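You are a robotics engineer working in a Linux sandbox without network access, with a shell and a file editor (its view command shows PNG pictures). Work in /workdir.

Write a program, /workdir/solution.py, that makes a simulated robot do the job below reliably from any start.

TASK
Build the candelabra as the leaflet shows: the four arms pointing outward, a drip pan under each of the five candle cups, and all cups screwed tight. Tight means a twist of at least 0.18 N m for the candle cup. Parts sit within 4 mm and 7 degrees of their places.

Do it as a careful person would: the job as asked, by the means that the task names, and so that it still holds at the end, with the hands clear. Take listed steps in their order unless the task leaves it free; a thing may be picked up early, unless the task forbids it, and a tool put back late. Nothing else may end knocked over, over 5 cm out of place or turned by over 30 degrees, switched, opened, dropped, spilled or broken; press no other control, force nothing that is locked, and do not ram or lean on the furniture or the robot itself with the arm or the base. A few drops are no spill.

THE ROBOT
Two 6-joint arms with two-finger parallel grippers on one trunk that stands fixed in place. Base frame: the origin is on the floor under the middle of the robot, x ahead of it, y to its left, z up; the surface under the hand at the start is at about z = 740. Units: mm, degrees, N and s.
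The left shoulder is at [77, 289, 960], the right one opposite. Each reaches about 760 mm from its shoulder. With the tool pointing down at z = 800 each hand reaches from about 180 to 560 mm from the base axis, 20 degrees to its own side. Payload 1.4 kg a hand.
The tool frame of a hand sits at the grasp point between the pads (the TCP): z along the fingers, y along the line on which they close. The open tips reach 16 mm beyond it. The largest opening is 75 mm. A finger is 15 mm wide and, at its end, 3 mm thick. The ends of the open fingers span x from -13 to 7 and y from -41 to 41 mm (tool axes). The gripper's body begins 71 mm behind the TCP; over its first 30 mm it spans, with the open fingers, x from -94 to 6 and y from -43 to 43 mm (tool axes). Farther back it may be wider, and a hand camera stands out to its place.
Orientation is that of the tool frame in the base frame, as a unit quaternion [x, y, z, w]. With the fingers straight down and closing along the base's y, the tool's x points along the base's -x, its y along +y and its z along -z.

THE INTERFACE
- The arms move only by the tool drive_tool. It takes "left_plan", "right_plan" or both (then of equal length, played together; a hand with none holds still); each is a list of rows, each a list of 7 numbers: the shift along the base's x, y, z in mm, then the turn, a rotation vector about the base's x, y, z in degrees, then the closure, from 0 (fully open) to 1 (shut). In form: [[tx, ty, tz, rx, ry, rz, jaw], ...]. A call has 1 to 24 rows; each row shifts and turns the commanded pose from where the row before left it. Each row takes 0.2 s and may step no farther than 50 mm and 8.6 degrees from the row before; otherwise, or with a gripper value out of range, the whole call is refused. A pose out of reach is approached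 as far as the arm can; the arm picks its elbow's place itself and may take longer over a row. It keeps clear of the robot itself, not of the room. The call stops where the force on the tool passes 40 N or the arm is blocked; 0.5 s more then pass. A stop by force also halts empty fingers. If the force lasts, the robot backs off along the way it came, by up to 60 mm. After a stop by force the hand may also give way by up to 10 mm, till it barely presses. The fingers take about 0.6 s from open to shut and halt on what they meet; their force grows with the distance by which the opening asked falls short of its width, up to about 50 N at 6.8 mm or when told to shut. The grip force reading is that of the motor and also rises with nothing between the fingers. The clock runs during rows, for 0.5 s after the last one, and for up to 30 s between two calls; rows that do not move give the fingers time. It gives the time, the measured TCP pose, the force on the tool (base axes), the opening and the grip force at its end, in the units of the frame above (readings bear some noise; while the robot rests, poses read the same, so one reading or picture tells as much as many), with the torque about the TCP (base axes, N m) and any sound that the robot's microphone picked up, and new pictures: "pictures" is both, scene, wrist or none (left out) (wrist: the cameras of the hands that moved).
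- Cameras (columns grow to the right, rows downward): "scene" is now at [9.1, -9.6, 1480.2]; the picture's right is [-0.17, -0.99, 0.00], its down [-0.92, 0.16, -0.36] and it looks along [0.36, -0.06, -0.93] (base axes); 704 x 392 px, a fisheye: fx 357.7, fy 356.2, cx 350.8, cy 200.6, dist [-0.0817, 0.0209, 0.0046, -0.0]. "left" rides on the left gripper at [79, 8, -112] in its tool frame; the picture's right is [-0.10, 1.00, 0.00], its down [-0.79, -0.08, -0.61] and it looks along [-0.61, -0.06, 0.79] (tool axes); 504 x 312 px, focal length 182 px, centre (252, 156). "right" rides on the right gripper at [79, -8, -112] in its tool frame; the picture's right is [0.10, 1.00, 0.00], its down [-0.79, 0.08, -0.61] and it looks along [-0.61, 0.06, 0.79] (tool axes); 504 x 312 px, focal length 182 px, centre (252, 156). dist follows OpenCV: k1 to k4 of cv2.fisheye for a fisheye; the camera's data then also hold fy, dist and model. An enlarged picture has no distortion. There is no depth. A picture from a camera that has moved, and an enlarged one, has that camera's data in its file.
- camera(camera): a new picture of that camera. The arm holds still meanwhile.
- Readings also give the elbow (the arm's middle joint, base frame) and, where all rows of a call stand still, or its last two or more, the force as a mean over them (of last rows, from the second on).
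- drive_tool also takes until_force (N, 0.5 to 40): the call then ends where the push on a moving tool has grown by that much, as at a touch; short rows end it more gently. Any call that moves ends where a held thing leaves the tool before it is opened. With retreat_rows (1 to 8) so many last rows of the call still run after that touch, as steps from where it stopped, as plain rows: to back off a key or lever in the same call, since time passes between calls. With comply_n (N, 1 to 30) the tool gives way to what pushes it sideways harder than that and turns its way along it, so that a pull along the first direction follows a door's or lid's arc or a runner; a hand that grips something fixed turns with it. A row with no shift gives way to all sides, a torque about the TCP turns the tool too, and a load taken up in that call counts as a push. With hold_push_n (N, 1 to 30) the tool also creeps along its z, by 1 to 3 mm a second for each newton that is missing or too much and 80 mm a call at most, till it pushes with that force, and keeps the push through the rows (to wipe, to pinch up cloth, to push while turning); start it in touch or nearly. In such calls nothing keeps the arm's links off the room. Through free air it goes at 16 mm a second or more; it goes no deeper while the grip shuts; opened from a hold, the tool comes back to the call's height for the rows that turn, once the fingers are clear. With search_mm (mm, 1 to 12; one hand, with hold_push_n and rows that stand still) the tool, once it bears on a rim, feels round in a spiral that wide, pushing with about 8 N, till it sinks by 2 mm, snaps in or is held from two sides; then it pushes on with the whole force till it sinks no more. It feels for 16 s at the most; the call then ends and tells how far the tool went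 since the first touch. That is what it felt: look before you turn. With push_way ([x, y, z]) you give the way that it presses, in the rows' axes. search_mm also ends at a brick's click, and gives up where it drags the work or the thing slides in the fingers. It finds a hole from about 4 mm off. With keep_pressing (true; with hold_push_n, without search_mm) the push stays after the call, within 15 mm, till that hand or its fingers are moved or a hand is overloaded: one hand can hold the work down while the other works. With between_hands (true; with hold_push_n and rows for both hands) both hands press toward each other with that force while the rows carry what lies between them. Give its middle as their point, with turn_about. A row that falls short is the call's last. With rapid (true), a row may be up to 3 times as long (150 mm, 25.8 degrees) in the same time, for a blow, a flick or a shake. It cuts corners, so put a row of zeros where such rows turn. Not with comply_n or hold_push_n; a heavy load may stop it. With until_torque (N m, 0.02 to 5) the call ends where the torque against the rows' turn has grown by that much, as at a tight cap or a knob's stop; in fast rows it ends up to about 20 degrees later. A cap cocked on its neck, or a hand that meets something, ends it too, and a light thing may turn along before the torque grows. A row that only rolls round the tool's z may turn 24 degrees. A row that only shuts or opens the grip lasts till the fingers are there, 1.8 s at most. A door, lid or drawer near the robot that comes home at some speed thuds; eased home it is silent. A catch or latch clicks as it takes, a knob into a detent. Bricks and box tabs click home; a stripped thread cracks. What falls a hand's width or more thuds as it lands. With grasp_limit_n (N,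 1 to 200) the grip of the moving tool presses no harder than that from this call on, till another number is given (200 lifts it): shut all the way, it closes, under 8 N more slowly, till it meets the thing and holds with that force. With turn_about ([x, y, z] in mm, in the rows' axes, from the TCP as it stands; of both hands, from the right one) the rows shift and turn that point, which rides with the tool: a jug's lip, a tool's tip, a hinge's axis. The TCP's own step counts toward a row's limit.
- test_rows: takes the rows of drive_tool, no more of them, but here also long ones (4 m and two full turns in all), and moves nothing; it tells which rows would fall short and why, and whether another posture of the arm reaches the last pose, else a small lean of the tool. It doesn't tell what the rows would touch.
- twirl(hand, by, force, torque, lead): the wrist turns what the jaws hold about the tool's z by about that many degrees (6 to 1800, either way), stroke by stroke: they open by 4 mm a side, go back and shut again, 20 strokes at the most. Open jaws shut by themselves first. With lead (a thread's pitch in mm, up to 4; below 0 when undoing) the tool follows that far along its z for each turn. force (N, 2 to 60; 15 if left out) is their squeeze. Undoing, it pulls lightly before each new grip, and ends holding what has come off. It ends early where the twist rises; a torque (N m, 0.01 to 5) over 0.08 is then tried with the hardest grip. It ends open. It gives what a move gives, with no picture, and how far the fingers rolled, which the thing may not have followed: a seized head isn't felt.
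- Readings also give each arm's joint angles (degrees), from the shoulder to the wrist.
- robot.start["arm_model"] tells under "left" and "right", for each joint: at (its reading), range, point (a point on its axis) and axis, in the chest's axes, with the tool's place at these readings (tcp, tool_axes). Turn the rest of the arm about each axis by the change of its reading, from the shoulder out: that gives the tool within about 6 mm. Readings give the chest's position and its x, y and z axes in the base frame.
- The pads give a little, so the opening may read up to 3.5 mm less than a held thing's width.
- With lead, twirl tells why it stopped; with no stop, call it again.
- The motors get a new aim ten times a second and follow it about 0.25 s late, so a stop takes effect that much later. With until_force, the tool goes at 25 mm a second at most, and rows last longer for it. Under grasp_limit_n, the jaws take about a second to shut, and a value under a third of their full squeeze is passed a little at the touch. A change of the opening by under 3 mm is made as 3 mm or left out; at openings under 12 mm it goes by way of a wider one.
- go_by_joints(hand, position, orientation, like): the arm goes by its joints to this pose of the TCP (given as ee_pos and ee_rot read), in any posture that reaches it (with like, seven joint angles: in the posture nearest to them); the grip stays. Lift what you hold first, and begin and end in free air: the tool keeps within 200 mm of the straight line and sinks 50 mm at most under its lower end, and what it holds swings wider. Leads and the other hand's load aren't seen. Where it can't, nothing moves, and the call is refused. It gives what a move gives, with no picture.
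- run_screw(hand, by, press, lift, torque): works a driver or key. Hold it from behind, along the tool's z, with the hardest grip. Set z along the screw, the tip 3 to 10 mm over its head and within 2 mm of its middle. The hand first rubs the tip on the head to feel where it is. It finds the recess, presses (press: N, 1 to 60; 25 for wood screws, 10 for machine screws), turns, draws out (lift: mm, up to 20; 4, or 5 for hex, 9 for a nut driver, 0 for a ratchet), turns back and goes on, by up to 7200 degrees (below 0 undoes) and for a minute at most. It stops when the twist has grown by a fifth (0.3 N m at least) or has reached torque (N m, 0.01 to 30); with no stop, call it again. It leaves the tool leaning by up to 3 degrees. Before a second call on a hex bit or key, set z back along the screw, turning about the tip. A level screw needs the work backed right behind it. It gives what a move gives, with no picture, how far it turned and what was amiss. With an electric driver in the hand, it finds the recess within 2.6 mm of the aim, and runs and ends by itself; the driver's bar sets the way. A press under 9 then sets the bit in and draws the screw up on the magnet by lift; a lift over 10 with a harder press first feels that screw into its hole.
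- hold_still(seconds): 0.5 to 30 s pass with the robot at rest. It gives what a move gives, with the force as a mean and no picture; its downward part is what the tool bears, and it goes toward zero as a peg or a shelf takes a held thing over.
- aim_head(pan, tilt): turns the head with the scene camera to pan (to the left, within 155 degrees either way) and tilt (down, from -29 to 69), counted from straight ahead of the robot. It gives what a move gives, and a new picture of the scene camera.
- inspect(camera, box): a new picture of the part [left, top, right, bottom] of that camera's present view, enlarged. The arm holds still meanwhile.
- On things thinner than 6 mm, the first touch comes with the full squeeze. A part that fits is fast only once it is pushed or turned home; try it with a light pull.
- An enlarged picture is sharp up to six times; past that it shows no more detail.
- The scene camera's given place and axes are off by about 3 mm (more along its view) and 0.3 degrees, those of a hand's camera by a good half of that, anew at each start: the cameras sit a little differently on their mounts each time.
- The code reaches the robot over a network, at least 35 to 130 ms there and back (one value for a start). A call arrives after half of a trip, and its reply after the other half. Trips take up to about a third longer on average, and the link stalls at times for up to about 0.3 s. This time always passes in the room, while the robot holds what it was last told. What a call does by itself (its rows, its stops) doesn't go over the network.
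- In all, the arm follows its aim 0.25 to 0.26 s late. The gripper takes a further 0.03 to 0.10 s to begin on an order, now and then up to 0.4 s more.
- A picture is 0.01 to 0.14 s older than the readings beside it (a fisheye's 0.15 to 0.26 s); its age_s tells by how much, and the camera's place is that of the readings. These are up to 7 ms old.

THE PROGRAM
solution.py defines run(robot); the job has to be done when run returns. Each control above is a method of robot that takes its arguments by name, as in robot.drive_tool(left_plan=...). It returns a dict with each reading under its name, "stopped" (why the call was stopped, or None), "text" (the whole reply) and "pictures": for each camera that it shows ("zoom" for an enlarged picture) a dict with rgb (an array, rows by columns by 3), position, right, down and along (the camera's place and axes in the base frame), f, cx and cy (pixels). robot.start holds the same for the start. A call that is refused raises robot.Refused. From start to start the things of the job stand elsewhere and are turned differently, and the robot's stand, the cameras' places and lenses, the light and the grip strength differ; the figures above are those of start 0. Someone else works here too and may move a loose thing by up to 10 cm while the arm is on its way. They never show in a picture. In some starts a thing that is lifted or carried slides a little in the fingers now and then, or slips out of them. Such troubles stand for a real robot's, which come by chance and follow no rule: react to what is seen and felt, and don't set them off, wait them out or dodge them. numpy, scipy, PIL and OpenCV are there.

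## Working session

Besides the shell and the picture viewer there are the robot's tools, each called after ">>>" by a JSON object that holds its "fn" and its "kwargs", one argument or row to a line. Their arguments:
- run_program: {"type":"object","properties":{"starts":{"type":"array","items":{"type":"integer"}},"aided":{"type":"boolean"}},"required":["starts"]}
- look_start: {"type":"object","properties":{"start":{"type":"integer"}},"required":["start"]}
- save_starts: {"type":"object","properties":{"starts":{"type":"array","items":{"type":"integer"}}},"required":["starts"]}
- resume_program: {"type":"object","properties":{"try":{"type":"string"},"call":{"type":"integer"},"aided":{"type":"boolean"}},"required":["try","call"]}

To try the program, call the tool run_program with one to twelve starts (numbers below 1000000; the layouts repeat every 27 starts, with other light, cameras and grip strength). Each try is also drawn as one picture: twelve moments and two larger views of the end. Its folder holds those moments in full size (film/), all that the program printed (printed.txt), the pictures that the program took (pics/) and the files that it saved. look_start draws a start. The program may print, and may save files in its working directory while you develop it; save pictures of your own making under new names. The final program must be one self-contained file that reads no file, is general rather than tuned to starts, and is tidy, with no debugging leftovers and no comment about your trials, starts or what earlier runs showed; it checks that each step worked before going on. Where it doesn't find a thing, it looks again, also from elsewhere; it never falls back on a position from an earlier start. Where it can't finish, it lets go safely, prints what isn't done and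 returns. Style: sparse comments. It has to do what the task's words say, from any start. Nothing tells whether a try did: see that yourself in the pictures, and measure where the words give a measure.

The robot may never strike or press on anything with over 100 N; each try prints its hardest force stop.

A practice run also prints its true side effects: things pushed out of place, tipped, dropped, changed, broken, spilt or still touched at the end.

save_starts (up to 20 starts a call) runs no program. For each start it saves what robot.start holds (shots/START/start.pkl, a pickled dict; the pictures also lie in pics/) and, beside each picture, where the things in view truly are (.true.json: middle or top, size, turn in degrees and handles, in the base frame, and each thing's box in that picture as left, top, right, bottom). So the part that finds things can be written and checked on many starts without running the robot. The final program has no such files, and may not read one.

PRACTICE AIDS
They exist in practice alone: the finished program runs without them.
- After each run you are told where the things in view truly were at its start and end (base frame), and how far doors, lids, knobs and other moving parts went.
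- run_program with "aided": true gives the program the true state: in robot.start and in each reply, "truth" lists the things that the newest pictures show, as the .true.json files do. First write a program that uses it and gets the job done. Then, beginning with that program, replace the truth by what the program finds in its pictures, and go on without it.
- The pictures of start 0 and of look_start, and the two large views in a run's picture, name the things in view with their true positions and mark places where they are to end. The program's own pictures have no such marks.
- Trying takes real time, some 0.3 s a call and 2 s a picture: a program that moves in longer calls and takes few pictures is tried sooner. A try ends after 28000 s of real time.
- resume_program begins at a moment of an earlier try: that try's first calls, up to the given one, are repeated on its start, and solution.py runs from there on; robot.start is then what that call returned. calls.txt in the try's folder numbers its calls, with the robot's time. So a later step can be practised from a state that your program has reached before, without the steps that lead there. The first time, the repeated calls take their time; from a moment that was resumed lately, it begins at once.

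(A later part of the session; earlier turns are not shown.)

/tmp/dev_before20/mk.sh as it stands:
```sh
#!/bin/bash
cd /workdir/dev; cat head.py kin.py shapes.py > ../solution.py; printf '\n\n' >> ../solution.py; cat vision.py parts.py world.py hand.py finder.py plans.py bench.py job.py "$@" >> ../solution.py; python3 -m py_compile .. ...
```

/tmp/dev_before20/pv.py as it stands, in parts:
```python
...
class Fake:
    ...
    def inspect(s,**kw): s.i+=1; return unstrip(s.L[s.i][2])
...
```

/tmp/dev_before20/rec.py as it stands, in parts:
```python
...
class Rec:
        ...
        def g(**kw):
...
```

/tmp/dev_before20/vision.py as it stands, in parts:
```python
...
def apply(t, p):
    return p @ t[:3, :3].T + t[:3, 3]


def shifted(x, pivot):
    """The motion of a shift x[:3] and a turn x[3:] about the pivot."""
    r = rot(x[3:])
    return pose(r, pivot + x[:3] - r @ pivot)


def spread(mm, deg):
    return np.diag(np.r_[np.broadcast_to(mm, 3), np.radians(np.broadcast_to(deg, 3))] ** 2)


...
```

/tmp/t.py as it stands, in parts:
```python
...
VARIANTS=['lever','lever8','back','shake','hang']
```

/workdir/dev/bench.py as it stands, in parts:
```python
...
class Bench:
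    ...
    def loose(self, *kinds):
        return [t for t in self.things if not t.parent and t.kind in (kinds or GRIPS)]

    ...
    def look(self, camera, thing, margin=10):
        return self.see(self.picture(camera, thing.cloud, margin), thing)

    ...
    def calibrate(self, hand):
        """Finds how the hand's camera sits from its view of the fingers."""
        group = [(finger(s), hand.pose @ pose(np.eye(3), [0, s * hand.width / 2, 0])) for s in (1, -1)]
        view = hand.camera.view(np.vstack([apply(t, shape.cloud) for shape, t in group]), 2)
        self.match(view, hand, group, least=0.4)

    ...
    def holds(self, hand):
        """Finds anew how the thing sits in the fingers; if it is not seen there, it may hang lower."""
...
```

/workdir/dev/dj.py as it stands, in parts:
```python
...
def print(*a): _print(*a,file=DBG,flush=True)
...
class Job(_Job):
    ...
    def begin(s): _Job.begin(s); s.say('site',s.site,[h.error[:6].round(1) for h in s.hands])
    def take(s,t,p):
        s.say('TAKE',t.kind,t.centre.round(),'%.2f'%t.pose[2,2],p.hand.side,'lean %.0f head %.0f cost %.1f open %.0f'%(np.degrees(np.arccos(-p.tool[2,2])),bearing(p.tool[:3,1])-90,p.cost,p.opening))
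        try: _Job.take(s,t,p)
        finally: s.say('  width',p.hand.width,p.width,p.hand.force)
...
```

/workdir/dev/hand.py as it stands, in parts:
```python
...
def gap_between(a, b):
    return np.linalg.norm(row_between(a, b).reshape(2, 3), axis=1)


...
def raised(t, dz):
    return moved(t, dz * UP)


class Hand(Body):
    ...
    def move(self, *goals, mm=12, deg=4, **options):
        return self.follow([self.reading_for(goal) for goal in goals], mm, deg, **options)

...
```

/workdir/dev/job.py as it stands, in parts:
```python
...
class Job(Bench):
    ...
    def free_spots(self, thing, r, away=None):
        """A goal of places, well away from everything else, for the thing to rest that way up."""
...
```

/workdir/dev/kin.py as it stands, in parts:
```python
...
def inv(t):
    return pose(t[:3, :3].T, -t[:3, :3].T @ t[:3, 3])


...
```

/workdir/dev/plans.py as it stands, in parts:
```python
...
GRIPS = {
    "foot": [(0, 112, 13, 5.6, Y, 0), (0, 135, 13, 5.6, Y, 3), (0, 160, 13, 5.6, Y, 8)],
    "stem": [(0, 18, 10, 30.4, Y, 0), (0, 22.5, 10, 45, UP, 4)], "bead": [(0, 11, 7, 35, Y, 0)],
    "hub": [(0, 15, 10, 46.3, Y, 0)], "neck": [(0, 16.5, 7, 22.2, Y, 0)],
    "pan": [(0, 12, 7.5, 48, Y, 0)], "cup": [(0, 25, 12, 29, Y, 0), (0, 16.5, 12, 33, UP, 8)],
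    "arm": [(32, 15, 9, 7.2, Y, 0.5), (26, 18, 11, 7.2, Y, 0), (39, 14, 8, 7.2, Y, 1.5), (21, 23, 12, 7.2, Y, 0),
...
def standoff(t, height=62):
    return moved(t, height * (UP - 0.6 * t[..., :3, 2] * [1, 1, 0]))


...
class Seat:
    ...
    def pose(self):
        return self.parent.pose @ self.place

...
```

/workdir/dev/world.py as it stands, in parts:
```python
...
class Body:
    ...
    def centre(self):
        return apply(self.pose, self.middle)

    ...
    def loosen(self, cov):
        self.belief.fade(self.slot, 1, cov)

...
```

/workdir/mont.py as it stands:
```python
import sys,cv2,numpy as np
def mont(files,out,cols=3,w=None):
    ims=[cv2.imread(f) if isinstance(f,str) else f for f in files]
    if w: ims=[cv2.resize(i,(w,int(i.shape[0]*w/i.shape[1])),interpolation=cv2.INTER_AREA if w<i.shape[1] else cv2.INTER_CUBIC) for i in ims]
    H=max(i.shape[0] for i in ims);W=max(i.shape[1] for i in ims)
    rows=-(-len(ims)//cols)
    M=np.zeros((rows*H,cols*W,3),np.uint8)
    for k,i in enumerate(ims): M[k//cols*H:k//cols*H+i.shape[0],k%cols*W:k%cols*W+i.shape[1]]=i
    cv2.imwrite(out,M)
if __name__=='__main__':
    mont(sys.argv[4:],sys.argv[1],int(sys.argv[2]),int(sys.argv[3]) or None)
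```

>>> {"fn": "run_program", "kwargs": {
  "starts": [12,39,66,93,120,147,174,201],
  "aided": true
}}

```text
start 12: the program ran to its end; ended at 40 s after 41 calls; force stops 0; side effects: cb arm2 is still touched; picture: runs/031_start12/film.png
truly, at the start (base frame, mm): candelabra foot middle [480.0, 201.0, 830.0], turned -58.0 degrees; chased stem middle [292.0, 115.0, 762.0], turned -112.0 degrees; blue bead middle [526.0, 83.0, 749.0], turned 3.0 degrees; arm hub middle [307.0, 548.0, 753.0], turned -36.0 degrees; scrolled arm middle [404.0, 600.0, 766.0], turned -62.0 degrees; drip pan middle [486.0, -70.0, 746.0], turned -58.0 degrees; scrolled arm middle [357.0, 207.0, 766.0], turned -96.0 degrees; drip pan middle [351.0, 307.0, 746.0], turned 32.0 degrees; scrolled arm middle [332.0, 436.0, 773.0], turned -178.0 degrees; drip pan middle [558.0, -233.0, 746.0], turned 57.0 degrees; scrolled arm middle [497.0, 535.0, 766.0], turned -13.0 degrees; drip pan middle [395.0, 8.0, 746.0], turned 87.0 degrees; drip pan middle [269.0, -74.0, 746.0], turned 57.0 degrees; candle cup middle [462.0, 2.0, 756.0], turned -97.0 degrees; candle cup middle [335.0, -48.0, 756.0], turned 178.0 degrees; candle cup middle [369.0, -177.0, 756.0], turned -96.0 degrees
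truly, at the end (base frame, mm): candelabra foot middle [480.0, 201.0, 830.0], turned -58.0 degrees; chased stem middle [292.0, 115.0, 762.0], turned -112.0 degrees; blue bead middle [526.0, 83.0, 749.0], turned 3.0 degrees; arm hub middle [307.0, 548.0, 753.0], turned -36.0 degrees; flanged neck middle [522.0, 415.0, 758.0], turned -148.0 degrees; scrolled arm middle [404.0, 600.0, 766.0], turned -62.0 degrees; drip pan middle [486.0, -70.0, 746.0], turned -58.0 degrees; scrolled arm middle [357.0, 207.0, 766.0], turned -96.0 degrees; drip pan middle [351.0, 307.0, 746.0], turned 32.0 degrees; scrolled arm middle [314.0, 435.0, 833.0], turned -178.0 degrees; drip pan middle [558.0, -233.0, 746.0], turned 57.0 degrees; scrolled arm middle [497.0, 535.0, 766.0], turned -13.0 degrees; drip pan middle [395.0, 8.0, 746.0], turned 87.0 degrees; drip pan middle [269.0, -74.0, 746.0], turned 57.0 degrees; candle cup middle [462.0, 2.0, 756.0], turned -97.0 degrees; candle cup middle [335.0, -48.0, 756.0], turned 178.0 degrees
shake grip [25. -0. 33.] rack stayed False [3. 0.] w 6.2 held True [25. -0. 33.] 1.000

start 39: the program ran to its end; ended at 42 s after 40 calls; force stops 0; side effects: cb arm2 is still touched; picture: runs/031_start39/film.png
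truly, at the start (base frame, mm): candelabra foot middle [480.0, 201.0, 830.0], turned -58.0 degrees; chased stem middle [292.0, 115.0, 762.0], turned -112.0 degrees; blue bead middle [526.0, 83.0, 749.0], turned 3.0 degrees; arm hub middle [307.0, 548.0, 753.0], turned -36.0 degrees; flanged neck middle [522.0, 415.0, 758.0], turned -148.0 degrees; scrolled arm middle [404.0, 600.0, 766.0], turned -62.0 degrees; drip pan middle [486.0, -70.0, 746.0], turned -58.0 degrees; scrolled arm middle [357.0, 207.0, 766.0], turned -96.0 degrees; drip pan middle [351.0, 307.0, 746.0], turned 32.0 degrees; scrolled arm middle [332.0, 436.0, 773.0], turned -178.0 degrees; drip pan middle [558.0, -233.0, 746.0], turned 57.0 degrees; scrolled arm middle [497.0, 535.0, 766.0], turned -13.0 degrees; drip pan middle [395.0, 8.0, 746.0], turned 87.0 degrees; drip pan middle [269.0, -74.0, 746.0], turned 57.0 degrees; candle cup middle [462.0, 2.0, 756.0], turned -97.0 degrees; candle cup middle [335.0, -48.0, 756.0], turned 178.0 degrees
truly, at the end (base frame, mm): candelabra foot middle [480.0, 201.0, 830.0], turned -58.0 degrees; chased stem middle [292.0, 115.0, 762.0], turned -112.0 degrees; blue bead middle [526.0, 83.0, 749.0], turned 3.0 degrees; arm hub middle [307.0, 548.0, 753.0], turned -36.0 degrees; flanged neck middle [522.0, 415.0, 758.0], turned -148.0 degrees; scrolled arm middle [404.0, 600.0, 766.0], turned -62.0 degrees; drip pan middle [486.0, -70.0, 746.0], turned -58.0 degrees; scrolled arm middle [357.0, 207.0, 766.0], turned -96.0 degrees; drip pan middle [351.0, 307.0, 746.0], turned 32.0 degrees; scrolled arm middle [318.0, 434.0, 832.0], turned -178.0 degrees; drip pan middle [558.0, -233.0, 746.0], turned 57.0 degrees; scrolled arm middle [497.0, 535.0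, 766.0], turned -13.0 degrees; drip pan middle [395.0, 8.0, 746.0], turned 87.0 degrees; drip pan middle [269.0, -74.0, 746.0], turned 57.0 degrees; candle cup middle [462.0, 2.0, 756.0], turned -97.0 degrees; candle cup middle [335.0, -48.0, 756.0], turned 178.0 degrees
shake grip [25.  1. 33.] rack stayed False [4.  0.1] w 6.2 held True [24.  0. 33.] 0.999

start 66: the program ran to its end; ended at 39 s after 42 calls; force stops 0; side effects: cb rack tipped; cb arm2 is still touched; picture: runs/031_start66/film.png
truly, at the start (base frame, mm): candelabra foot middle [480.0, 201.0, 830.0], turned -58.0 degrees; chased stem middle [292.0, 115.0, 762.0], turned -112.0 degrees; blue bead middle [526.0, 83.0, 749.0], turned 3.0 degrees; arm hub middle [307.0, 548.0, 753.0], turned -36.0 degrees; flanged neck middle [522.0, 415.0, 758.0], turned -148.0 degrees; scrolled arm middle [404.0, 600.0, 766.0], turned -62.0 degrees; drip pan middle [486.0, -70.0, 746.0], turned -58.0 degrees; scrolled arm middle [357.0, 207.0, 766.0], turned -96.0 degrees; drip pan middle [351.0, 307.0, 746.0], turned 32.0 degrees; scrolled arm middle [332.0, 436.0, 773.0], turned -178.0 degrees; drip pan middle [558.0, -233.0, 746.0], turned 57.0 degrees; scrolled arm middle [497.0, 535.0, 766.0], turned -13.0 degrees; drip pan middle [395.0, 8.0, 746.0], turned 87.0 degrees; drip pan middle [269.0, -74.0, 746.0], turned 57.0 degrees; candle cup middle [462.0, 2.0, 756.0], turned -97.0 degrees; candle cup middle [335.0, -48.0, 756.0], turned 178.0 degrees
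truly, at the end (base frame, mm): candelabra foot middle [480.0, 201.0, 830.0], turned -58.0 degrees; chased stem middle [292.0, 115.0, 762.0], turned -112.0 degrees; blue bead middle [526.0, 83.0, 749.0], turned 3.0 degrees; arm hub middle [307.0, 548.0, 753.0], turned -36.0 degrees; flanged neck middle [522.0, 415.0, 758.0], turned -148.0 degrees; scrolled arm middle [404.0, 600.0, 766.0], turned -62.0 degrees; drip pan middle [486.0, -70.0, 746.0], turned -58.0 degrees; scrolled arm middle [357.0, 207.0, 766.0], turned -96.0 degrees; drip pan middle [351.0, 307.0, 746.0], turned 32.0 degrees; scrolled arm middle [320.0, 435.0, 830.0], turned -178.0 degrees; drip pan middle [558.0, -233.0, 746.0], turned 57.0 degrees; scrolled arm middle [497.0, 535.0, 766.0], turned -13.0 degrees; drip pan middle [395.0, 8.0, 746.0], turned 87.0 degrees; drip pan middle [269.0, -74.0, 746.0], turned 57.0 degrees; candle cup middle [462.0, 2.0, 756.0], turned -97.0 degrees; candle cup middle [335.0, -48.0, 756.0], turned 178.0 degrees
back grip [25.  0. 33.] rack stayed False [1.9 0. ] w 6.3 held True [22. -0. 33.] 0.976

start 93: the program ran to its end; ended at 41 s after 40 calls; force stops 0; side effects: cb arm2 is still touched; picture: runs/031_start93/film.png
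truly, at the start (base frame, mm): candelabra foot middle [480.0, 201.0, 830.0], turned -58.0 degrees; chased stem middle [292.0, 115.0, 762.0], turned -112.0 degrees; blue bead middle [526.0, 83.0, 749.0], turned 3.0 degrees; arm hub middle [307.0, 548.0, 753.0], turned -36.0 degrees; flanged neck middle [522.0, 415.0, 758.0], turned -148.0 degrees; scrolled arm middle [404.0, 600.0, 766.0], turned -62.0 degrees; drip pan middle [486.0, -70.0, 746.0], turned -58.0 degrees; scrolled arm middle [357.0, 207.0, 766.0], turned -96.0 degrees; drip pan middle [351.0, 307.0, 746.0], turned 32.0 degrees; scrolled arm middle [332.0, 436.0, 773.0], turned -178.0 degrees; drip pan middle [558.0, -233.0, 746.0], turned 57.0 degrees; scrolled arm middle [497.0, 535.0, 766.0], turned -13.0 degrees; drip pan middle [395.0, 8.0, 746.0], turned 87.0 degrees; drip pan middle [269.0, -74.0, 746.0], turned 57.0 degrees; candle cup middle [462.0, 2.0, 756.0], turned -97.0 degrees; candle cup middle [335.0, -48.0, 756.0], turned 178.0 degrees
truly, at the end (base frame, mm): candelabra foot middle [480.0, 201.0, 830.0], turned -58.0 degrees; chased stem middle [292.0, 115.0, 762.0], turned -112.0 degrees; blue bead middle [526.0, 83.0, 749.0], turned 3.0 degrees; arm hub middle [307.0, 548.0, 753.0], turned -36.0 degrees; flanged neck middle [522.0, 415.0, 758.0], turned -148.0 degrees; scrolled arm middle [404.0, 600.0, 766.0], turned -62.0 degrees; drip pan middle [486.0, -70.0, 746.0], turned -58.0 degrees; scrolled arm middle [357.0, 207.0, 766.0], turned -96.0 degrees; drip pan middle [351.0, 307.0, 746.0], turned 32.0 degrees; scrolled arm middle [318.0, 434.0, 832.0], turned -178.0 degrees; drip pan middle [558.0, -233.0, 746.0], turned 57.0 degrees; scrolled arm middle [497.0, 535.0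, 766.0], turned -13.0 degrees; drip pan middle [395.0, 8.0, 746.0], turned 87.0 degrees; drip pan middle [269.0, -74.0, 746.0], turned 57.0 degrees; candle cup middle [462.0, 2.0, 756.0], turned -97.0 degrees; candle cup middle [335.0, -48.0, 756.0], turned 178.0 degrees
shake grip [25.  0. 33.] rack stayed False [2.4 0.1] w 6.3 held True [25.  0. 33.] 1.000

start 120: the program ran to its end; ended at 36 s after 42 calls; force stops 0; side effects: cb arm2 is still touched; picture: runs/031_start120/film.png
truly, at the start (base frame, mm): candelabra foot middle [480.0, 201.0, 830.0], turned -58.0 degrees; chased stem middle [292.0, 115.0, 762.0], turned -112.0 degrees; blue bead middle [526.0, 83.0, 749.0], turned 3.0 degrees; arm hub middle [307.0, 548.0, 753.0], turned -36.0 degrees; flanged neck middle [522.0, 415.0, 758.0], turned -148.0 degrees; scrolled arm middle [404.0, 600.0, 766.0], turned -62.0 degrees; drip pan middle [486.0, -70.0, 746.0], turned -58.0 degrees; scrolled arm middle [357.0, 207.0, 766.0], turned -96.0 degrees; drip pan middle [351.0, 307.0, 746.0], turned 32.0 degrees; scrolled arm middle [332.0, 436.0, 773.0], turned -178.0 degrees; drip pan middle [558.0, -233.0, 746.0], turned 57.0 degrees; scrolled arm middle [497.0, 535.0, 766.0], turned -13.0 degrees; drip pan middle [395.0, 8.0, 746.0], turned 87.0 degrees; drip pan middle [269.0, -74.0, 746.0], turned 57.0 degrees; candle cup middle [462.0, 2.0, 756.0], turned -97.0 degrees; candle cup middle [335.0, -48.0, 756.0], turned 178.0 degrees
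truly, at the end (base frame, mm): candelabra foot middle [480.0, 201.0, 830.0], turned -58.0 degrees; chased stem middle [292.0, 115.0, 762.0], turned -112.0 degrees; blue bead middle [526.0, 83.0, 749.0], turned 3.0 degrees; arm hub middle [307.0, 548.0, 753.0], turned -36.0 degrees; flanged neck middle [522.0, 415.0, 758.0], turned -148.0 degrees; scrolled arm middle [404.0, 600.0, 766.0], turned -62.0 degrees; drip pan middle [486.0, -70.0, 746.0], turned -58.0 degrees; scrolled arm middle [357.0, 207.0, 766.0], turned -96.0 degrees; drip pan middle [351.0, 307.0, 746.0], turned 32.0 degrees; scrolled arm middle [322.0, 434.0, 842.0], turned -177.0 degrees; drip pan middle [558.0, -233.0, 746.0], turned 57.0 degrees; scrolled arm middle [497.0, 535.0, 766.0], turned -13.0 degrees; drip pan middle [395.0, 8.0, 746.0], turned 87.0 degrees; drip pan middle [269.0, -74.0, 746.0], turned 57.0 degrees; candle cup middle [462.0, 2.0, 756.0], turned -97.0 degrees; candle cup middle [335.0, -48.0, 756.0], turned 178.0 degrees
lever grip [25. -1. 32.] rack stayed False [2.5 0.1] w 6.3 held True [26. -0. 29.] 0.965

start 147: the program ran to its end; ended at 39 s after 41 calls; force stops 0; side effects: cb arm2 is still touched; picture: runs/031_start147/film.png
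truly, at the start (base frame, mm): candelabra foot middle [480.0, 201.0, 830.0], turned -58.0 degrees; chased stem middle [292.0, 115.0, 762.0], turned -112.0 degrees; blue bead middle [526.0, 83.0, 749.0], turned 3.0 degrees; arm hub middle [307.0, 548.0, 753.0], turned -36.0 degrees; flanged neck middle [522.0, 415.0, 758.0], turned -148.0 degrees; scrolled arm middle [404.0, 600.0, 766.0], turned -62.0 degrees; drip pan middle [486.0, -70.0, 746.0], turned -58.0 degrees; scrolled arm middle [357.0, 207.0, 766.0], turned -96.0 degrees; drip pan middle [351.0, 307.0, 746.0], turned 32.0 degrees; scrolled arm middle [332.0, 436.0, 773.0], turned -178.0 degrees; drip pan middle [558.0, -233.0, 746.0], turned 57.0 degrees; scrolled arm middle [497.0, 535.0, 766.0], turned -13.0 degrees; drip pan middle [395.0, 8.0, 746.0], turned 87.0 degrees; drip pan middle [269.0, -74.0, 746.0], turned 57.0 degrees; candle cup middle [462.0, 2.0, 756.0], turned -97.0 degrees; candle cup middle [335.0, -48.0, 756.0], turned 178.0 degrees
truly, at the end (base frame, mm): candelabra foot middle [480.0, 201.0, 830.0], turned -58.0 degrees; chased stem middle [292.0, 115.0, 762.0], turned -112.0 degrees; blue bead middle [526.0, 83.0, 749.0], turned 3.0 degrees; arm hub middle [307.0, 548.0, 753.0], turned -36.0 degrees; flanged neck middle [522.0, 415.0, 758.0], turned -148.0 degrees; scrolled arm middle [404.0, 600.0, 766.0], turned -62.0 degrees; drip pan middle [486.0, -70.0, 746.0], turned -58.0 degrees; scrolled arm middle [357.0, 207.0, 766.0], turned -96.0 degrees; drip pan middle [351.0, 307.0, 746.0], turned 32.0 degrees; scrolled arm middle [323.0, 434.0, 840.0], turned -177.0 degrees; drip pan middle [558.0, -233.0, 746.0], turned 57.0 degrees; scrolled arm middle [497.0, 535.0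, 766.0], turned -13.0 degrees; drip pan middle [395.0, 8.0, 746.0], turned 87.0 degrees; drip pan middle [269.0, -74.0, 746.0], turned 57.0 degrees; candle cup middle [462.0, 2.0, 756.0], turned -97.0 degrees; candle cup middle [335.0, -48.0, 756.0], turned 178.0 degrees
lever grip [25.  0. 34.] rack stayed False [1.5 0. ] w 6.4 held True [26. -1. 30.] 0.966

start 174: the program ran to its end; ended at 36 s after 41 calls; force stops 0; side effects: cb rack tipped; cb arm2 is still touched; picture: runs/031_start174/film.png
truly, at the start (base frame, mm): candelabra foot middle [480.0, 201.0, 830.0], turned -58.0 degrees; chased stem middle [292.0, 115.0, 762.0], turned -112.0 degrees; blue bead middle [526.0, 83.0, 749.0], turned 3.0 degrees; arm hub middle [307.0, 548.0, 753.0], turned -36.0 degrees; flanged neck middle [522.0, 415.0, 758.0], turned -148.0 degrees; scrolled arm middle [404.0, 600.0, 766.0], turned -62.0 degrees; drip pan middle [486.0, -70.0, 746.0], turned -58.0 degrees; scrolled arm middle [357.0, 207.0, 766.0], turned -96.0 degrees; drip pan middle [351.0, 307.0, 746.0], turned 32.0 degrees; scrolled arm middle [332.0, 436.0, 773.0], turned -178.0 degrees; drip pan middle [558.0, -233.0, 746.0], turned 57.0 degrees; scrolled arm middle [497.0, 535.0, 766.0], turned -13.0 degrees; drip pan middle [395.0, 8.0, 746.0], turned 87.0 degrees; drip pan middle [269.0, -74.0, 746.0], turned 57.0 degrees; candle cup middle [462.0, 2.0, 756.0], turned -97.0 degrees; candle cup middle [335.0, -48.0, 756.0], turned 178.0 degrees
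truly, at the end (base frame, mm): candelabra foot middle [480.0, 201.0, 830.0], turned -58.0 degrees; chased stem middle [292.0, 115.0, 762.0], turned -112.0 degrees; blue bead middle [526.0, 83.0, 749.0], turned 3.0 degrees; arm hub middle [307.0, 548.0, 753.0], turned -36.0 degrees; flanged neck middle [522.0, 415.0, 758.0], turned -148.0 degrees; scrolled arm middle [404.0, 600.0, 766.0], turned -62.0 degrees; drip pan middle [486.0, -70.0, 746.0], turned -58.0 degrees; scrolled arm middle [357.0, 207.0, 766.0], turned -96.0 degrees; drip pan middle [351.0, 307.0, 746.0], turned 32.0 degrees; scrolled arm middle [321.0, 434.0, 830.0], turned -178.0 degrees; drip pan middle [558.0, -233.0, 746.0], turned 57.0 degrees; scrolled arm middle [497.0, 535.0, 766.0], turned -13.0 degrees; drip pan middle [395.0, 8.0, 746.0], turned 87.0 degrees; drip pan middle [269.0, -74.0, 746.0], turned 57.0 degrees; candle cup middle [462.0, 2.0, 756.0], turned -97.0 degrees; candle cup middle [335.0, -48.0, 756.0], turned 178.0 degrees
back grip [24.  0. 33.] rack stayed False [2.1 0. ] w 6.5 held True [22. -0. 34.] 0.970

start 201: the program ran to its end; ended at 39 s after 40 calls; force stops 0; side effects: cb arm2 is still touched; picture: runs/031_start201/film.png
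truly, at the start (base frame, mm): candelabra foot middle [480.0, 201.0, 830.0], turned -58.0 degrees; chased stem middle [292.0, 115.0, 762.0], turned -112.0 degrees; blue bead middle [526.0, 83.0, 749.0], turned 3.0 degrees; arm hub middle [307.0, 548.0, 753.0], turned -36.0 degrees; flanged neck middle [522.0, 415.0, 758.0], turned -148.0 degrees; scrolled arm middle [404.0, 600.0, 766.0], turned -62.0 degrees; drip pan middle [486.0, -70.0, 746.0], turned -58.0 degrees; scrolled arm middle [357.0, 207.0, 766.0], turned -96.0 degrees; drip pan middle [351.0, 307.0, 746.0], turned 32.0 degrees; scrolled arm middle [332.0, 436.0, 773.0], turned -178.0 degrees; drip pan middle [558.0, -233.0, 746.0], turned 57.0 degrees; scrolled arm middle [497.0, 535.0, 766.0], turned -13.0 degrees; drip pan middle [395.0, 8.0, 746.0], turned 87.0 degrees; drip pan middle [269.0, -74.0, 746.0], turned 57.0 degrees; candle cup middle [462.0, 2.0, 756.0], turned -97.0 degrees; candle cup middle [335.0, -48.0, 756.0], turned 178.0 degrees
truly, at the end (base frame, mm): candelabra foot middle [480.0, 201.0, 830.0], turned -58.0 degrees; chased stem middle [292.0, 115.0, 762.0], turned -112.0 degrees; blue bead middle [526.0, 83.0, 749.0], turned 3.0 degrees; arm hub middle [307.0, 548.0, 753.0], turned -36.0 degrees; flanged neck middle [522.0, 415.0, 758.0], turned -148.0 degrees; scrolled arm middle [404.0, 600.0, 766.0], turned -62.0 degrees; drip pan middle [486.0, -70.0, 746.0], turned -58.0 degrees; scrolled arm middle [357.0, 207.0, 766.0], turned -96.0 degrees; drip pan middle [351.0, 307.0, 746.0], turned 32.0 degrees; scrolled arm middle [318.0, 433.0, 833.0], turned -178.0 degrees; drip pan middle [558.0, -233.0, 746.0], turned 57.0 degrees; scrolled arm middle [497.0, 535.0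, 766.0], turned -13.0 degrees; drip pan middle [395.0, 8.0, 746.0], turned 87.0 degrees; drip pan middle [269.0, -74.0, 746.0], turned 57.0 degrees; candle cup middle [462.0, 2.0, 756.0], turned -97.0 degrees; candle cup middle [335.0, -48.0, 756.0], turned 178.0 degrees
shake grip [24. -0. 33.] rack stayed False [1.6 0. ] w 6.4 held True [24. -0. 33.] 1.000
```

```bash
cd /workdir/runs; grep -h 'step\|  p ' 031_start120/dbg.txt | tail -12; ls 031_start120 | tail -8;  ls 031_start120/film; python3 /workdir/mont.py /tmp/m.png 3 500 $(ls 031_start120/v*.jpg | tail -3) $(ls 031_start147/v*.jpg | tail -3) $(ls 031_start12/v*.jpg | tail -3)
```

```text
     p 30 l 10 [330.2 433.2 842.5] st [-0.2 -0.7  1.1] F [-1.1 -0.6  2.6] T -0.01 w 23.6 el 130
     p 32 l 5 [333.2 435.2 798.5] st [ 0.2 -1.5  0.7] F [0.1 0.6 0.3] T -0.02 w 23.6 el 133
     p 34 l 4 [338.1 433.6 782.4] st [-0.3 -0.7 -1.5] F [-0.7  0.7  0.9] T -0.01 w 23.6 el 133
     p 35 l 1 [337.6 435.3 779.3] st [-0.3 -1.5 -0.6] F [ 1.5  0.4 -1. ] T 0.02 w 23.6 el 134
     p 36 l 2 [337.7 435.1 779.1] st [-0.4 -1.3 -0.4] F [-0.2  0.3  0.8] T 0.07 w 6.3 el 134
     p 37 l 2 [337.3 435.  777.8] st [-0.1 -1.2 -3.1] F [-2.5 -0.8 11.5] T 0.07 w 6.3 el 134
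  step False [ 0.3  0.1 -1.3] [1.3 0.1] [-2.5 -0.8 11.5]
     p 38 l 8 [335.5 435.9 776.7] st [-4.7 -2.  -1.9] F [0.  0.2 4.5] T 0.11 w 6.4 el 150
  step False [-6.2 -1.4  6.3] [ 3.3 16.9] [0.  0.2 4.5]
     p 39 l 6 [319.6 431.2 799.8] st [6.6 1.5 4.6] F [ 0.   0.5 -3.4] T -0.04 w 6.4 el 149
  step False [11.1  3.6 27.7] [27.7 13.9] [ 0.   0.5 -3.4]
     p 40 l 12 [327.5 434.5 843.7] st [4.  1.8 1.9] F [ 0.1 -0.1 -3.5] T -0.02 w 6.3 el 130
v0026.jpg
v0027.jpg
v0028.jpg
v0029.jpg
v0031.jpg
v0033.jpg
v0041.jpg
v0042.jpg
00_0s.png
01_6s.png
02_6s.png
03_7s.png
04_16s.png
05_16s.png
06_23s.png
07_23s.png
08_28s.png
09_36s.png
10_36s.png
11_36s.png
```

View /tmp/m.png

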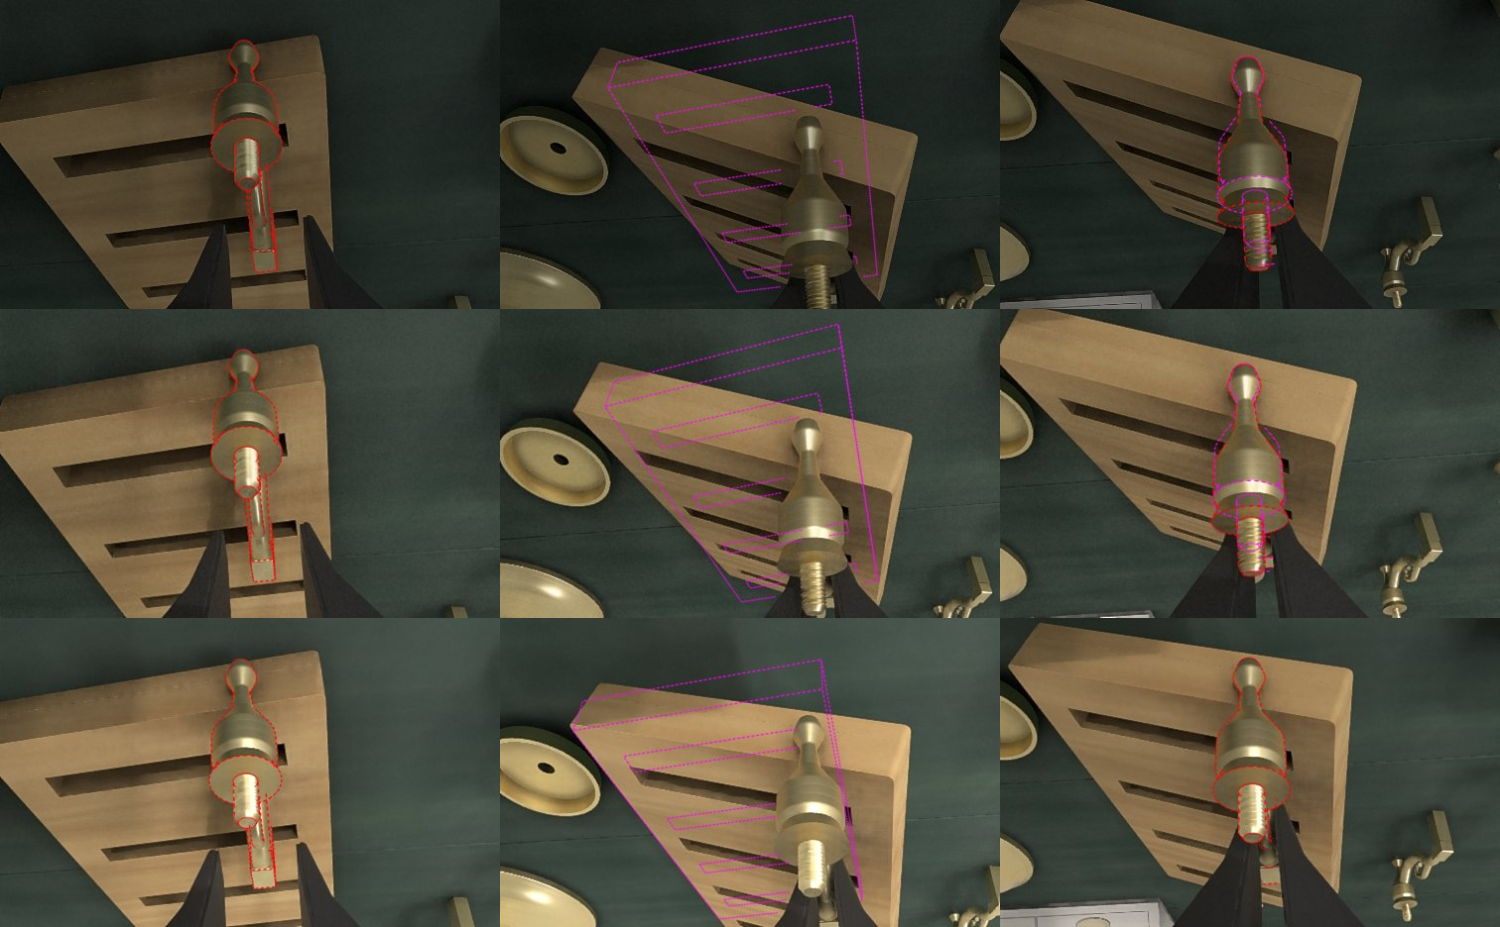

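```bash
cd /workdir/dev; cat > t_rack.py <<'E'
import os
def run(robot):
    robot=Rec(robot); j=Job(robot)
    GRIPS['arm']=[g for g in GRIPS['arm'] if g[3]>10]
    for h in j.hands: j.calibrate(h)
    j.begin()
    thing=max(j.loose('arm'),key=lambda t:t.centre[2]); rack=j.loose('rack')[0]; r0=rack.pose
    plan=j.plan(thing,[j.free_spots(thing,thing.pose[:3,:3])])[0]
    j.take(thing,plan); hand=plan.hand; tool=hand.pose; V=int.from_bytes(os.urandom(2),'big')%len(VARIANTS); V=VARIANTS[V]
    R=thing.pose[:3,:3]; T0=thing.pose
    def at(h,b,p): return raised(shifted(np.r_[0,0,0,R@np.radians([0,b,0])],apply(T0,np.array(p,float)))@tool,h)
    F=(39,0,10); P=(0,0,2)
    def go(*w,**k):
        r=hand.move(*w,**k); print('  step',r,(inv(T0)@hand.pose@inv(tool)@T0)[:3,3].round(1),gap_between(tool,hand.pose).round(1),hand.force); return r
    def truth():
        T=robot.inspect(camera='scene',box=[0,0,350,300]).get('truth') or []
        j.holds(hand); print('  truth',[(t['centre'],t['tilt']) for t in T if 'scroll' in t['name'] and np.hypot(*(np.array(t['centre'])-thing.centre)[:2])<30],'%.3f'%thing.pose[2,2])
    dz,top=V
    for b in np.linspace(0,top,5): go(at(dz,b,F),mm=3,deg=2)
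    truth()
    go(at(24,top,F),mm=5)
    hand.move(raised(tool,36),standoff(tool),mm=5)
    rack.loosen(spread([3,3,0],[0,0,3]))
    ok=j.look(hand.camera,rack)
    _print(V,'grip',(inv(T0)@tool)[:3,3].round(),'rack stayed',ok,gap_between(r0,rack.pose).round(1),'w',hand.width,'held',j.holds(hand),(inv(thing.pose)@hand.pose)[:3,3].round(),'%.3f'%thing.pose[2,2])
E
(cat t_rack.py; echo "VARIANTS=[(-3,16),(-3,12)]") > /tmp/t.py; ./mk.sh rec.py dj.py /tmp/t.py
```

```text
(no output)
```

>>> {"fn": "run_program", "kwargs": {
  "starts": [12,39,66,93],
  "aided": true
}}

```text
start 12: the program ran to its end; ended at 44 s after 47 calls; force stops 0; side effects: cb arm2 is still touched; picture: runs/032_start12/film.png
truly, at the start (base frame, mm): candelabra foot middle [480.0, 201.0, 830.0], turned -58.0 degrees; chased stem middle [292.0, 115.0, 762.0], turned -112.0 degrees; blue bead middle [526.0, 83.0, 749.0], turned 3.0 degrees; arm hub middle [307.0, 548.0, 753.0], turned -36.0 degrees; scrolled arm middle [404.0, 600.0, 766.0], turned -62.0 degrees; drip pan middle [486.0, -70.0, 746.0], turned -58.0 degrees; scrolled arm middle [357.0, 207.0, 766.0], turned -96.0 degrees; drip pan middle [351.0, 307.0, 746.0], turned 32.0 degrees; scrolled arm middle [332.0, 436.0, 773.0], turned -178.0 degrees; drip pan middle [558.0, -233.0, 746.0], turned 57.0 degrees; scrolled arm middle [497.0, 535.0, 766.0], turned -13.0 degrees; drip pan middle [395.0, 8.0, 746.0], turned 87.0 degrees; drip pan middle [269.0, -74.0, 746.0], turned 57.0 degrees; candle cup middle [462.0, 2.0, 756.0], turned -97.0 degrees; candle cup middle [335.0, -48.0, 756.0], turned 178.0 degrees; candle cup middle [369.0, -177.0, 756.0], turned -96.0 degrees
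truly, at the end (base frame, mm): candelabra foot middle [480.0, 201.0, 830.0], turned -58.0 degrees; chased stem middle [292.0, 115.0, 762.0], turned -112.0 degrees; blue bead middle [526.0, 83.0, 749.0], turned 3.0 degrees; arm hub middle [307.0, 548.0, 753.0], turned -36.0 degrees; flanged neck middle [522.0, 415.0, 758.0], turned -148.0 degrees; scrolled arm middle [404.0, 600.0, 766.0], turned -62.0 degrees; drip pan middle [486.0, -70.0, 746.0], turned -58.0 degrees; scrolled arm middle [357.0, 207.0, 766.0], turned -96.0 degrees; drip pan middle [351.0, 307.0, 746.0], turned 32.0 degrees; scrolled arm middle [311.0, 426.0, 824.0], turned -177.0 degrees; drip pan middle [558.0, -233.0, 746.0], turned 57.0 degrees; scrolled arm middle [497.0, 535.0, 766.0], turned -13.0 degrees; drip pan middle [395.0, 8.0, 746.0], turned 87.0 degrees; drip pan middle [269.0, -74.0, 746.0], turned 57.0 degrees; candle cup middle [462.0, 2.0, 756.0], turned -97.0 degrees; candle cup middle [335.0, -48.0, 756.0], turned 178.0 degrees
(-3, 16) grip [67.  2. 42.] rack stayed False [2.2 0. ] w 15.6 held True [66.  2. 41.] 0.984

start 39: the program ran to its end; ended at 44 s after 46 calls; force stops 0; side effects: cb arm2 is still touched; picture: runs/032_start39/film.png
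truly, at the start (base frame, mm): candelabra foot middle [480.0, 201.0, 830.0], turned -58.0 degrees; chased stem middle [292.0, 115.0, 762.0], turned -112.0 degrees; blue bead middle [526.0, 83.0, 749.0], turned 3.0 degrees; arm hub middle [307.0, 548.0, 753.0], turned -36.0 degrees; flanged neck middle [522.0, 415.0, 758.0], turned -148.0 degrees; scrolled arm middle [404.0, 600.0, 766.0], turned -62.0 degrees; drip pan middle [486.0, -70.0, 746.0], turned -58.0 degrees; scrolled arm middle [357.0, 207.0, 766.0], turned -96.0 degrees; drip pan middle [351.0, 307.0, 746.0], turned 32.0 degrees; scrolled arm middle [332.0, 436.0, 773.0], turned -178.0 degrees; drip pan middle [558.0, -233.0, 746.0], turned 57.0 degrees; scrolled arm middle [497.0, 535.0, 766.0], turned -13.0 degrees; drip pan middle [395.0, 8.0, 746.0], turned 87.0 degrees; drip pan middle [269.0, -74.0, 746.0], turned 57.0 degrees; candle cup middle [462.0, 2.0, 756.0], turned -97.0 degrees; candle cup middle [335.0, -48.0, 756.0], turned 178.0 degrees
truly, at the end (base frame, mm): candelabra foot middle [480.0, 201.0, 830.0], turned -58.0 degrees; chased stem middle [292.0, 115.0, 762.0], turned -112.0 degrees; blue bead middle [526.0, 83.0, 749.0], turned 3.0 degrees; arm hub middle [307.0, 548.0, 753.0], turned -36.0 degrees; flanged neck middle [522.0, 415.0, 758.0], turned -148.0 degrees; scrolled arm middle [404.0, 600.0, 766.0], turned -62.0 degrees; drip pan middle [486.0, -70.0, 746.0], turned -58.0 degrees; scrolled arm middle [357.0, 207.0, 766.0], turned -96.0 degrees; drip pan middle [351.0, 307.0, 746.0], turned 32.0 degrees; scrolled arm middle [309.0, 428.0, 823.0], turned -176.0 degrees; drip pan middle [558.0, -233.0, 746.0], turned 57.0 degrees; scrolled arm middle [497.0, 535.0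, 766.0], turned -13.0 degrees; drip pan middle [395.0, 8.0, 746.0], turned 87.0 degrees; drip pan middle [269.0, -74.0, 746.0], turned 57.0 degrees; candle cup middle [462.0, 2.0, 756.0], turned -97.0 degrees; candle cup middle [335.0, -48.0, 756.0], turned 178.0 degrees
(-3, 12) grip [66.  1. 42.] rack stayed False [4.1 0. ] w 15.4 held True [65.  2. 39.] 0.964

start 66: the program ran to its end; ended at 42 s after 47 calls; force stops 0; side effects: cb arm2 is still touched; picture: runs/032_start66/film.png
truly, at the start (base frame, mm): candelabra foot middle [480.0, 201.0, 830.0], turned -58.0 degrees; chased stem middle [292.0, 115.0, 762.0], turned -112.0 degrees; blue bead middle [526.0, 83.0, 749.0], turned 3.0 degrees; arm hub middle [307.0, 548.0, 753.0], turned -36.0 degrees; flanged neck middle [522.0, 415.0, 758.0], turned -148.0 degrees; scrolled arm middle [404.0, 600.0, 766.0], turned -62.0 degrees; drip pan middle [486.0, -70.0, 746.0], turned -58.0 degrees; scrolled arm middle [357.0, 207.0, 766.0], turned -96.0 degrees; drip pan middle [351.0, 307.0, 746.0], turned 32.0 degrees; scrolled arm middle [332.0, 436.0, 773.0], turned -178.0 degrees; drip pan middle [558.0, -233.0, 746.0], turned 57.0 degrees; scrolled arm middle [497.0, 535.0, 766.0], turned -13.0 degrees; drip pan middle [395.0, 8.0, 746.0], turned 87.0 degrees; drip pan middle [269.0, -74.0, 746.0], turned 57.0 degrees; candle cup middle [462.0, 2.0, 756.0], turned -97.0 degrees; candle cup middle [335.0, -48.0, 756.0], turned 178.0 degrees
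truly, at the end (base frame, mm): candelabra foot middle [480.0, 201.0, 830.0], turned -58.0 degrees; chased stem middle [292.0, 115.0, 762.0], turned -112.0 degrees; blue bead middle [526.0, 83.0, 749.0], turned 3.0 degrees; arm hub middle [307.0, 548.0, 753.0], turned -36.0 degrees; flanged neck middle [522.0, 415.0, 758.0], turned -148.0 degrees; scrolled arm middle [404.0, 600.0, 766.0], turned -62.0 degrees; drip pan middle [486.0, -70.0, 746.0], turned -58.0 degrees; scrolled arm middle [357.0, 207.0, 766.0], turned -96.0 degrees; drip pan middle [351.0, 307.0, 746.0], turned 32.0 degrees; scrolled arm middle [318.0, 431.0, 830.0], turned -177.0 degrees; drip pan middle [558.0, -233.0, 746.0], turned 57.0 degrees; scrolled arm middle [497.0, 535.0, 766.0], turned -13.0 degrees; drip pan middle [395.0, 8.0, 746.0], turned 87.0 degrees; drip pan middle [269.0, -74.0, 746.0], turned 57.0 degrees; candle cup middle [462.0, 2.0, 756.0], turned -97.0 degrees; candle cup middle [335.0, -48.0, 756.0], turned 178.0 degrees
(-3, 12) grip [65.  1. 41.] rack stayed False [2.6 0. ] w 15.5 held True [65.  1. 39.] 0.938

start 93: the program ran to its end; ended at 43 s after 46 calls; force stops 0; side effects: cb arm2 is still touched; picture: runs/032_start93/film.png
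truly, at the start (base frame, mm): candelabra foot middle [480.0, 201.0, 830.0], turned -58.0 degrees; chased stem middle [292.0, 115.0, 762.0], turned -112.0 degrees; blue bead middle [526.0, 83.0, 749.0], turned 3.0 degrees; arm hub middle [307.0, 548.0, 753.0], turned -36.0 degrees; flanged neck middle [522.0, 415.0, 758.0], turned -148.0 degrees; scrolled arm middle [404.0, 600.0, 766.0], turned -62.0 degrees; drip pan middle [486.0, -70.0, 746.0], turned -58.0 degrees; scrolled arm middle [357.0, 207.0, 766.0], turned -96.0 degrees; drip pan middle [351.0, 307.0, 746.0], turned 32.0 degrees; scrolled arm middle [332.0, 436.0, 773.0], turned -178.0 degrees; drip pan middle [558.0, -233.0, 746.0], turned 57.0 degrees; scrolled arm middle [497.0, 535.0, 766.0], turned -13.0 degrees; drip pan middle [395.0, 8.0, 746.0], turned 87.0 degrees; drip pan middle [269.0, -74.0, 746.0], turned 57.0 degrees; candle cup middle [462.0, 2.0, 756.0], turned -97.0 degrees; candle cup middle [335.0, -48.0, 756.0], turned 178.0 degrees
truly, at the end (base frame, mm): candelabra foot middle [480.0, 201.0, 830.0], turned -58.0 degrees; chased stem middle [292.0, 115.0, 762.0], turned -112.0 degrees; blue bead middle [526.0, 83.0, 749.0], turned 3.0 degrees; arm hub middle [307.0, 548.0, 753.0], turned -36.0 degrees; flanged neck middle [522.0, 415.0, 758.0], turned -148.0 degrees; scrolled arm middle [404.0, 600.0, 766.0], turned -62.0 degrees; drip pan middle [486.0, -70.0, 746.0], turned -58.0 degrees; scrolled arm middle [357.0, 207.0, 766.0], turned -96.0 degrees; drip pan middle [351.0, 307.0, 746.0], turned 32.0 degrees; scrolled arm middle [312.0, 429.0, 827.0], turned -177.0 degrees; drip pan middle [558.0, -233.0, 746.0], turned 57.0 degrees; scrolled arm middle [497.0, 535.0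, 766.0], turned -13.0 degrees; drip pan middle [395.0, 8.0, 746.0], turned 87.0 degrees; drip pan middle [269.0, -74.0, 746.0], turned 57.0 degrees; candle cup middle [462.0, 2.0, 756.0], turned -97.0 degrees; candle cup middle [335.0, -48.0, 756.0], turned 178.0 degrees
(-3, 12) grip [66.  1. 42.] rack stayed False [3.1 0. ] w 15.5 held True [65.  2. 40.] 0.992
```

```bash
cd /workdir/runs; for s in 12 39 66 93; do grep -h 'step\|truth\|TAKE' 032_start$s/dbg.txt; done
```

```text
29 t21 TAKE arm [333. 435. 773.] 1.00 left lean 20 head 32 cost 32.7 open 32
  step False [ 0.4 -0.  -1.3] [1.3 0. ] [-1.8 -0.5 10.2]
  step False [-1.2 -0.8  1.5] [2.9 3.4] [-4.6 -2.4 22.7]
  step False [-1.3 -0.8  1.6] [3.  3.6] [-4.6 -1.8 20.1]
  step False [-1.5 -0.9  1.6] [3.  3.6] [-4.6 -2.4 19.8]
  step False [-1.8 -1.1  1.7] [2.9 3.6] [-4.9 -2.9 18.5]
  truth [([333.0, 436.0, 773.0], 2)] 0.999
  step True [-1.7 -1.3  1.6] [3.  3.6] [-4.3 -2.4 18. ]
29 t22 TAKE arm [336. 433. 773.] 1.00 left lean 20 head 32 cost 33.4 open 32
  step False [ 0.6  0.3 -1.4] [1.3 0.2] [-3.8 -1.9 10.7]
  step False [-1.9 -0.9  0.8] [3.3 3.4] [-4.7 -1.4 20.2]
  step False [-2.  -1.2  0.6] [3.5 3.4] [-3.7 -2.5 19.7]
  step False [-2.1 -1.3  0.5] [3.6 3.4] [-5.  -2.8 18.2]
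  step False [-2.4 -1.3  0.6] [3.6 3.5] [-4.7 -1.5 17.2]
  truth [([332.0, 437.0, 773.0], 3)] 0.999
  step True [-2.3 -1.1  0.9] [3.4 3.6] [-3.1 -1.6 17.4]
29 t20 TAKE arm [329. 433. 773.] 1.00 left lean 15 head 32 cost 34.1 open 32
  step False [ 0.2  0.8 -1.4] [1.4 0.2] [-1.9 -0.9  8.8]
  step False [-1.1 -0.4  0.2] [3.2 2.8] [-3.2 -1.4 21.4]
  step False [-3.6 -1.   4. ] [4.5 7. ] [-5.2 -1.7 26.6]
  step False [-3.6 -1.2  4. ] [4.6 7.1] [-4.5 -2.5 24.6]
  step False [-3.9 -1.2  4.2] [4.6 7.3] [-4.9 -1.7 23.7]
  truth [([332.0, 437.0, 773.0], 4)] 0.998
  step False [ 8.6  2.4 21.6] [18.   9.7] [ 1.3  0.  -1.4]
29 t22 TAKE arm [333. 436. 773.] 1.00 left lean 20 head 32 cost 32.6 open 32
  step False [ 0.1  0.3 -1.5] [1.3 0.3] [-1.4 -0.5 10.4]
  step False [-0.9 -0.4  0.8] [3.1 3.1] [-4.6 -1.6 21.4]
  step False [-1.  -0.5  0.9] [3.2 3.2] [-4.4 -3.1 19.9]
  step False [-1.2 -0.6  0.8] [3.2 3.2] [-3.3 -2.5 19.4]
  step False [-1.5 -0.6  0.9] [3.2 3.3] [-3.8 -1.9 18.7]
  truth [([332.0, 437.0, 773.0], 2)] 0.999
  step True [-1.9 -0.6  1.3] [2.9 3.5] [-3.2 -2.5 18.3]
```

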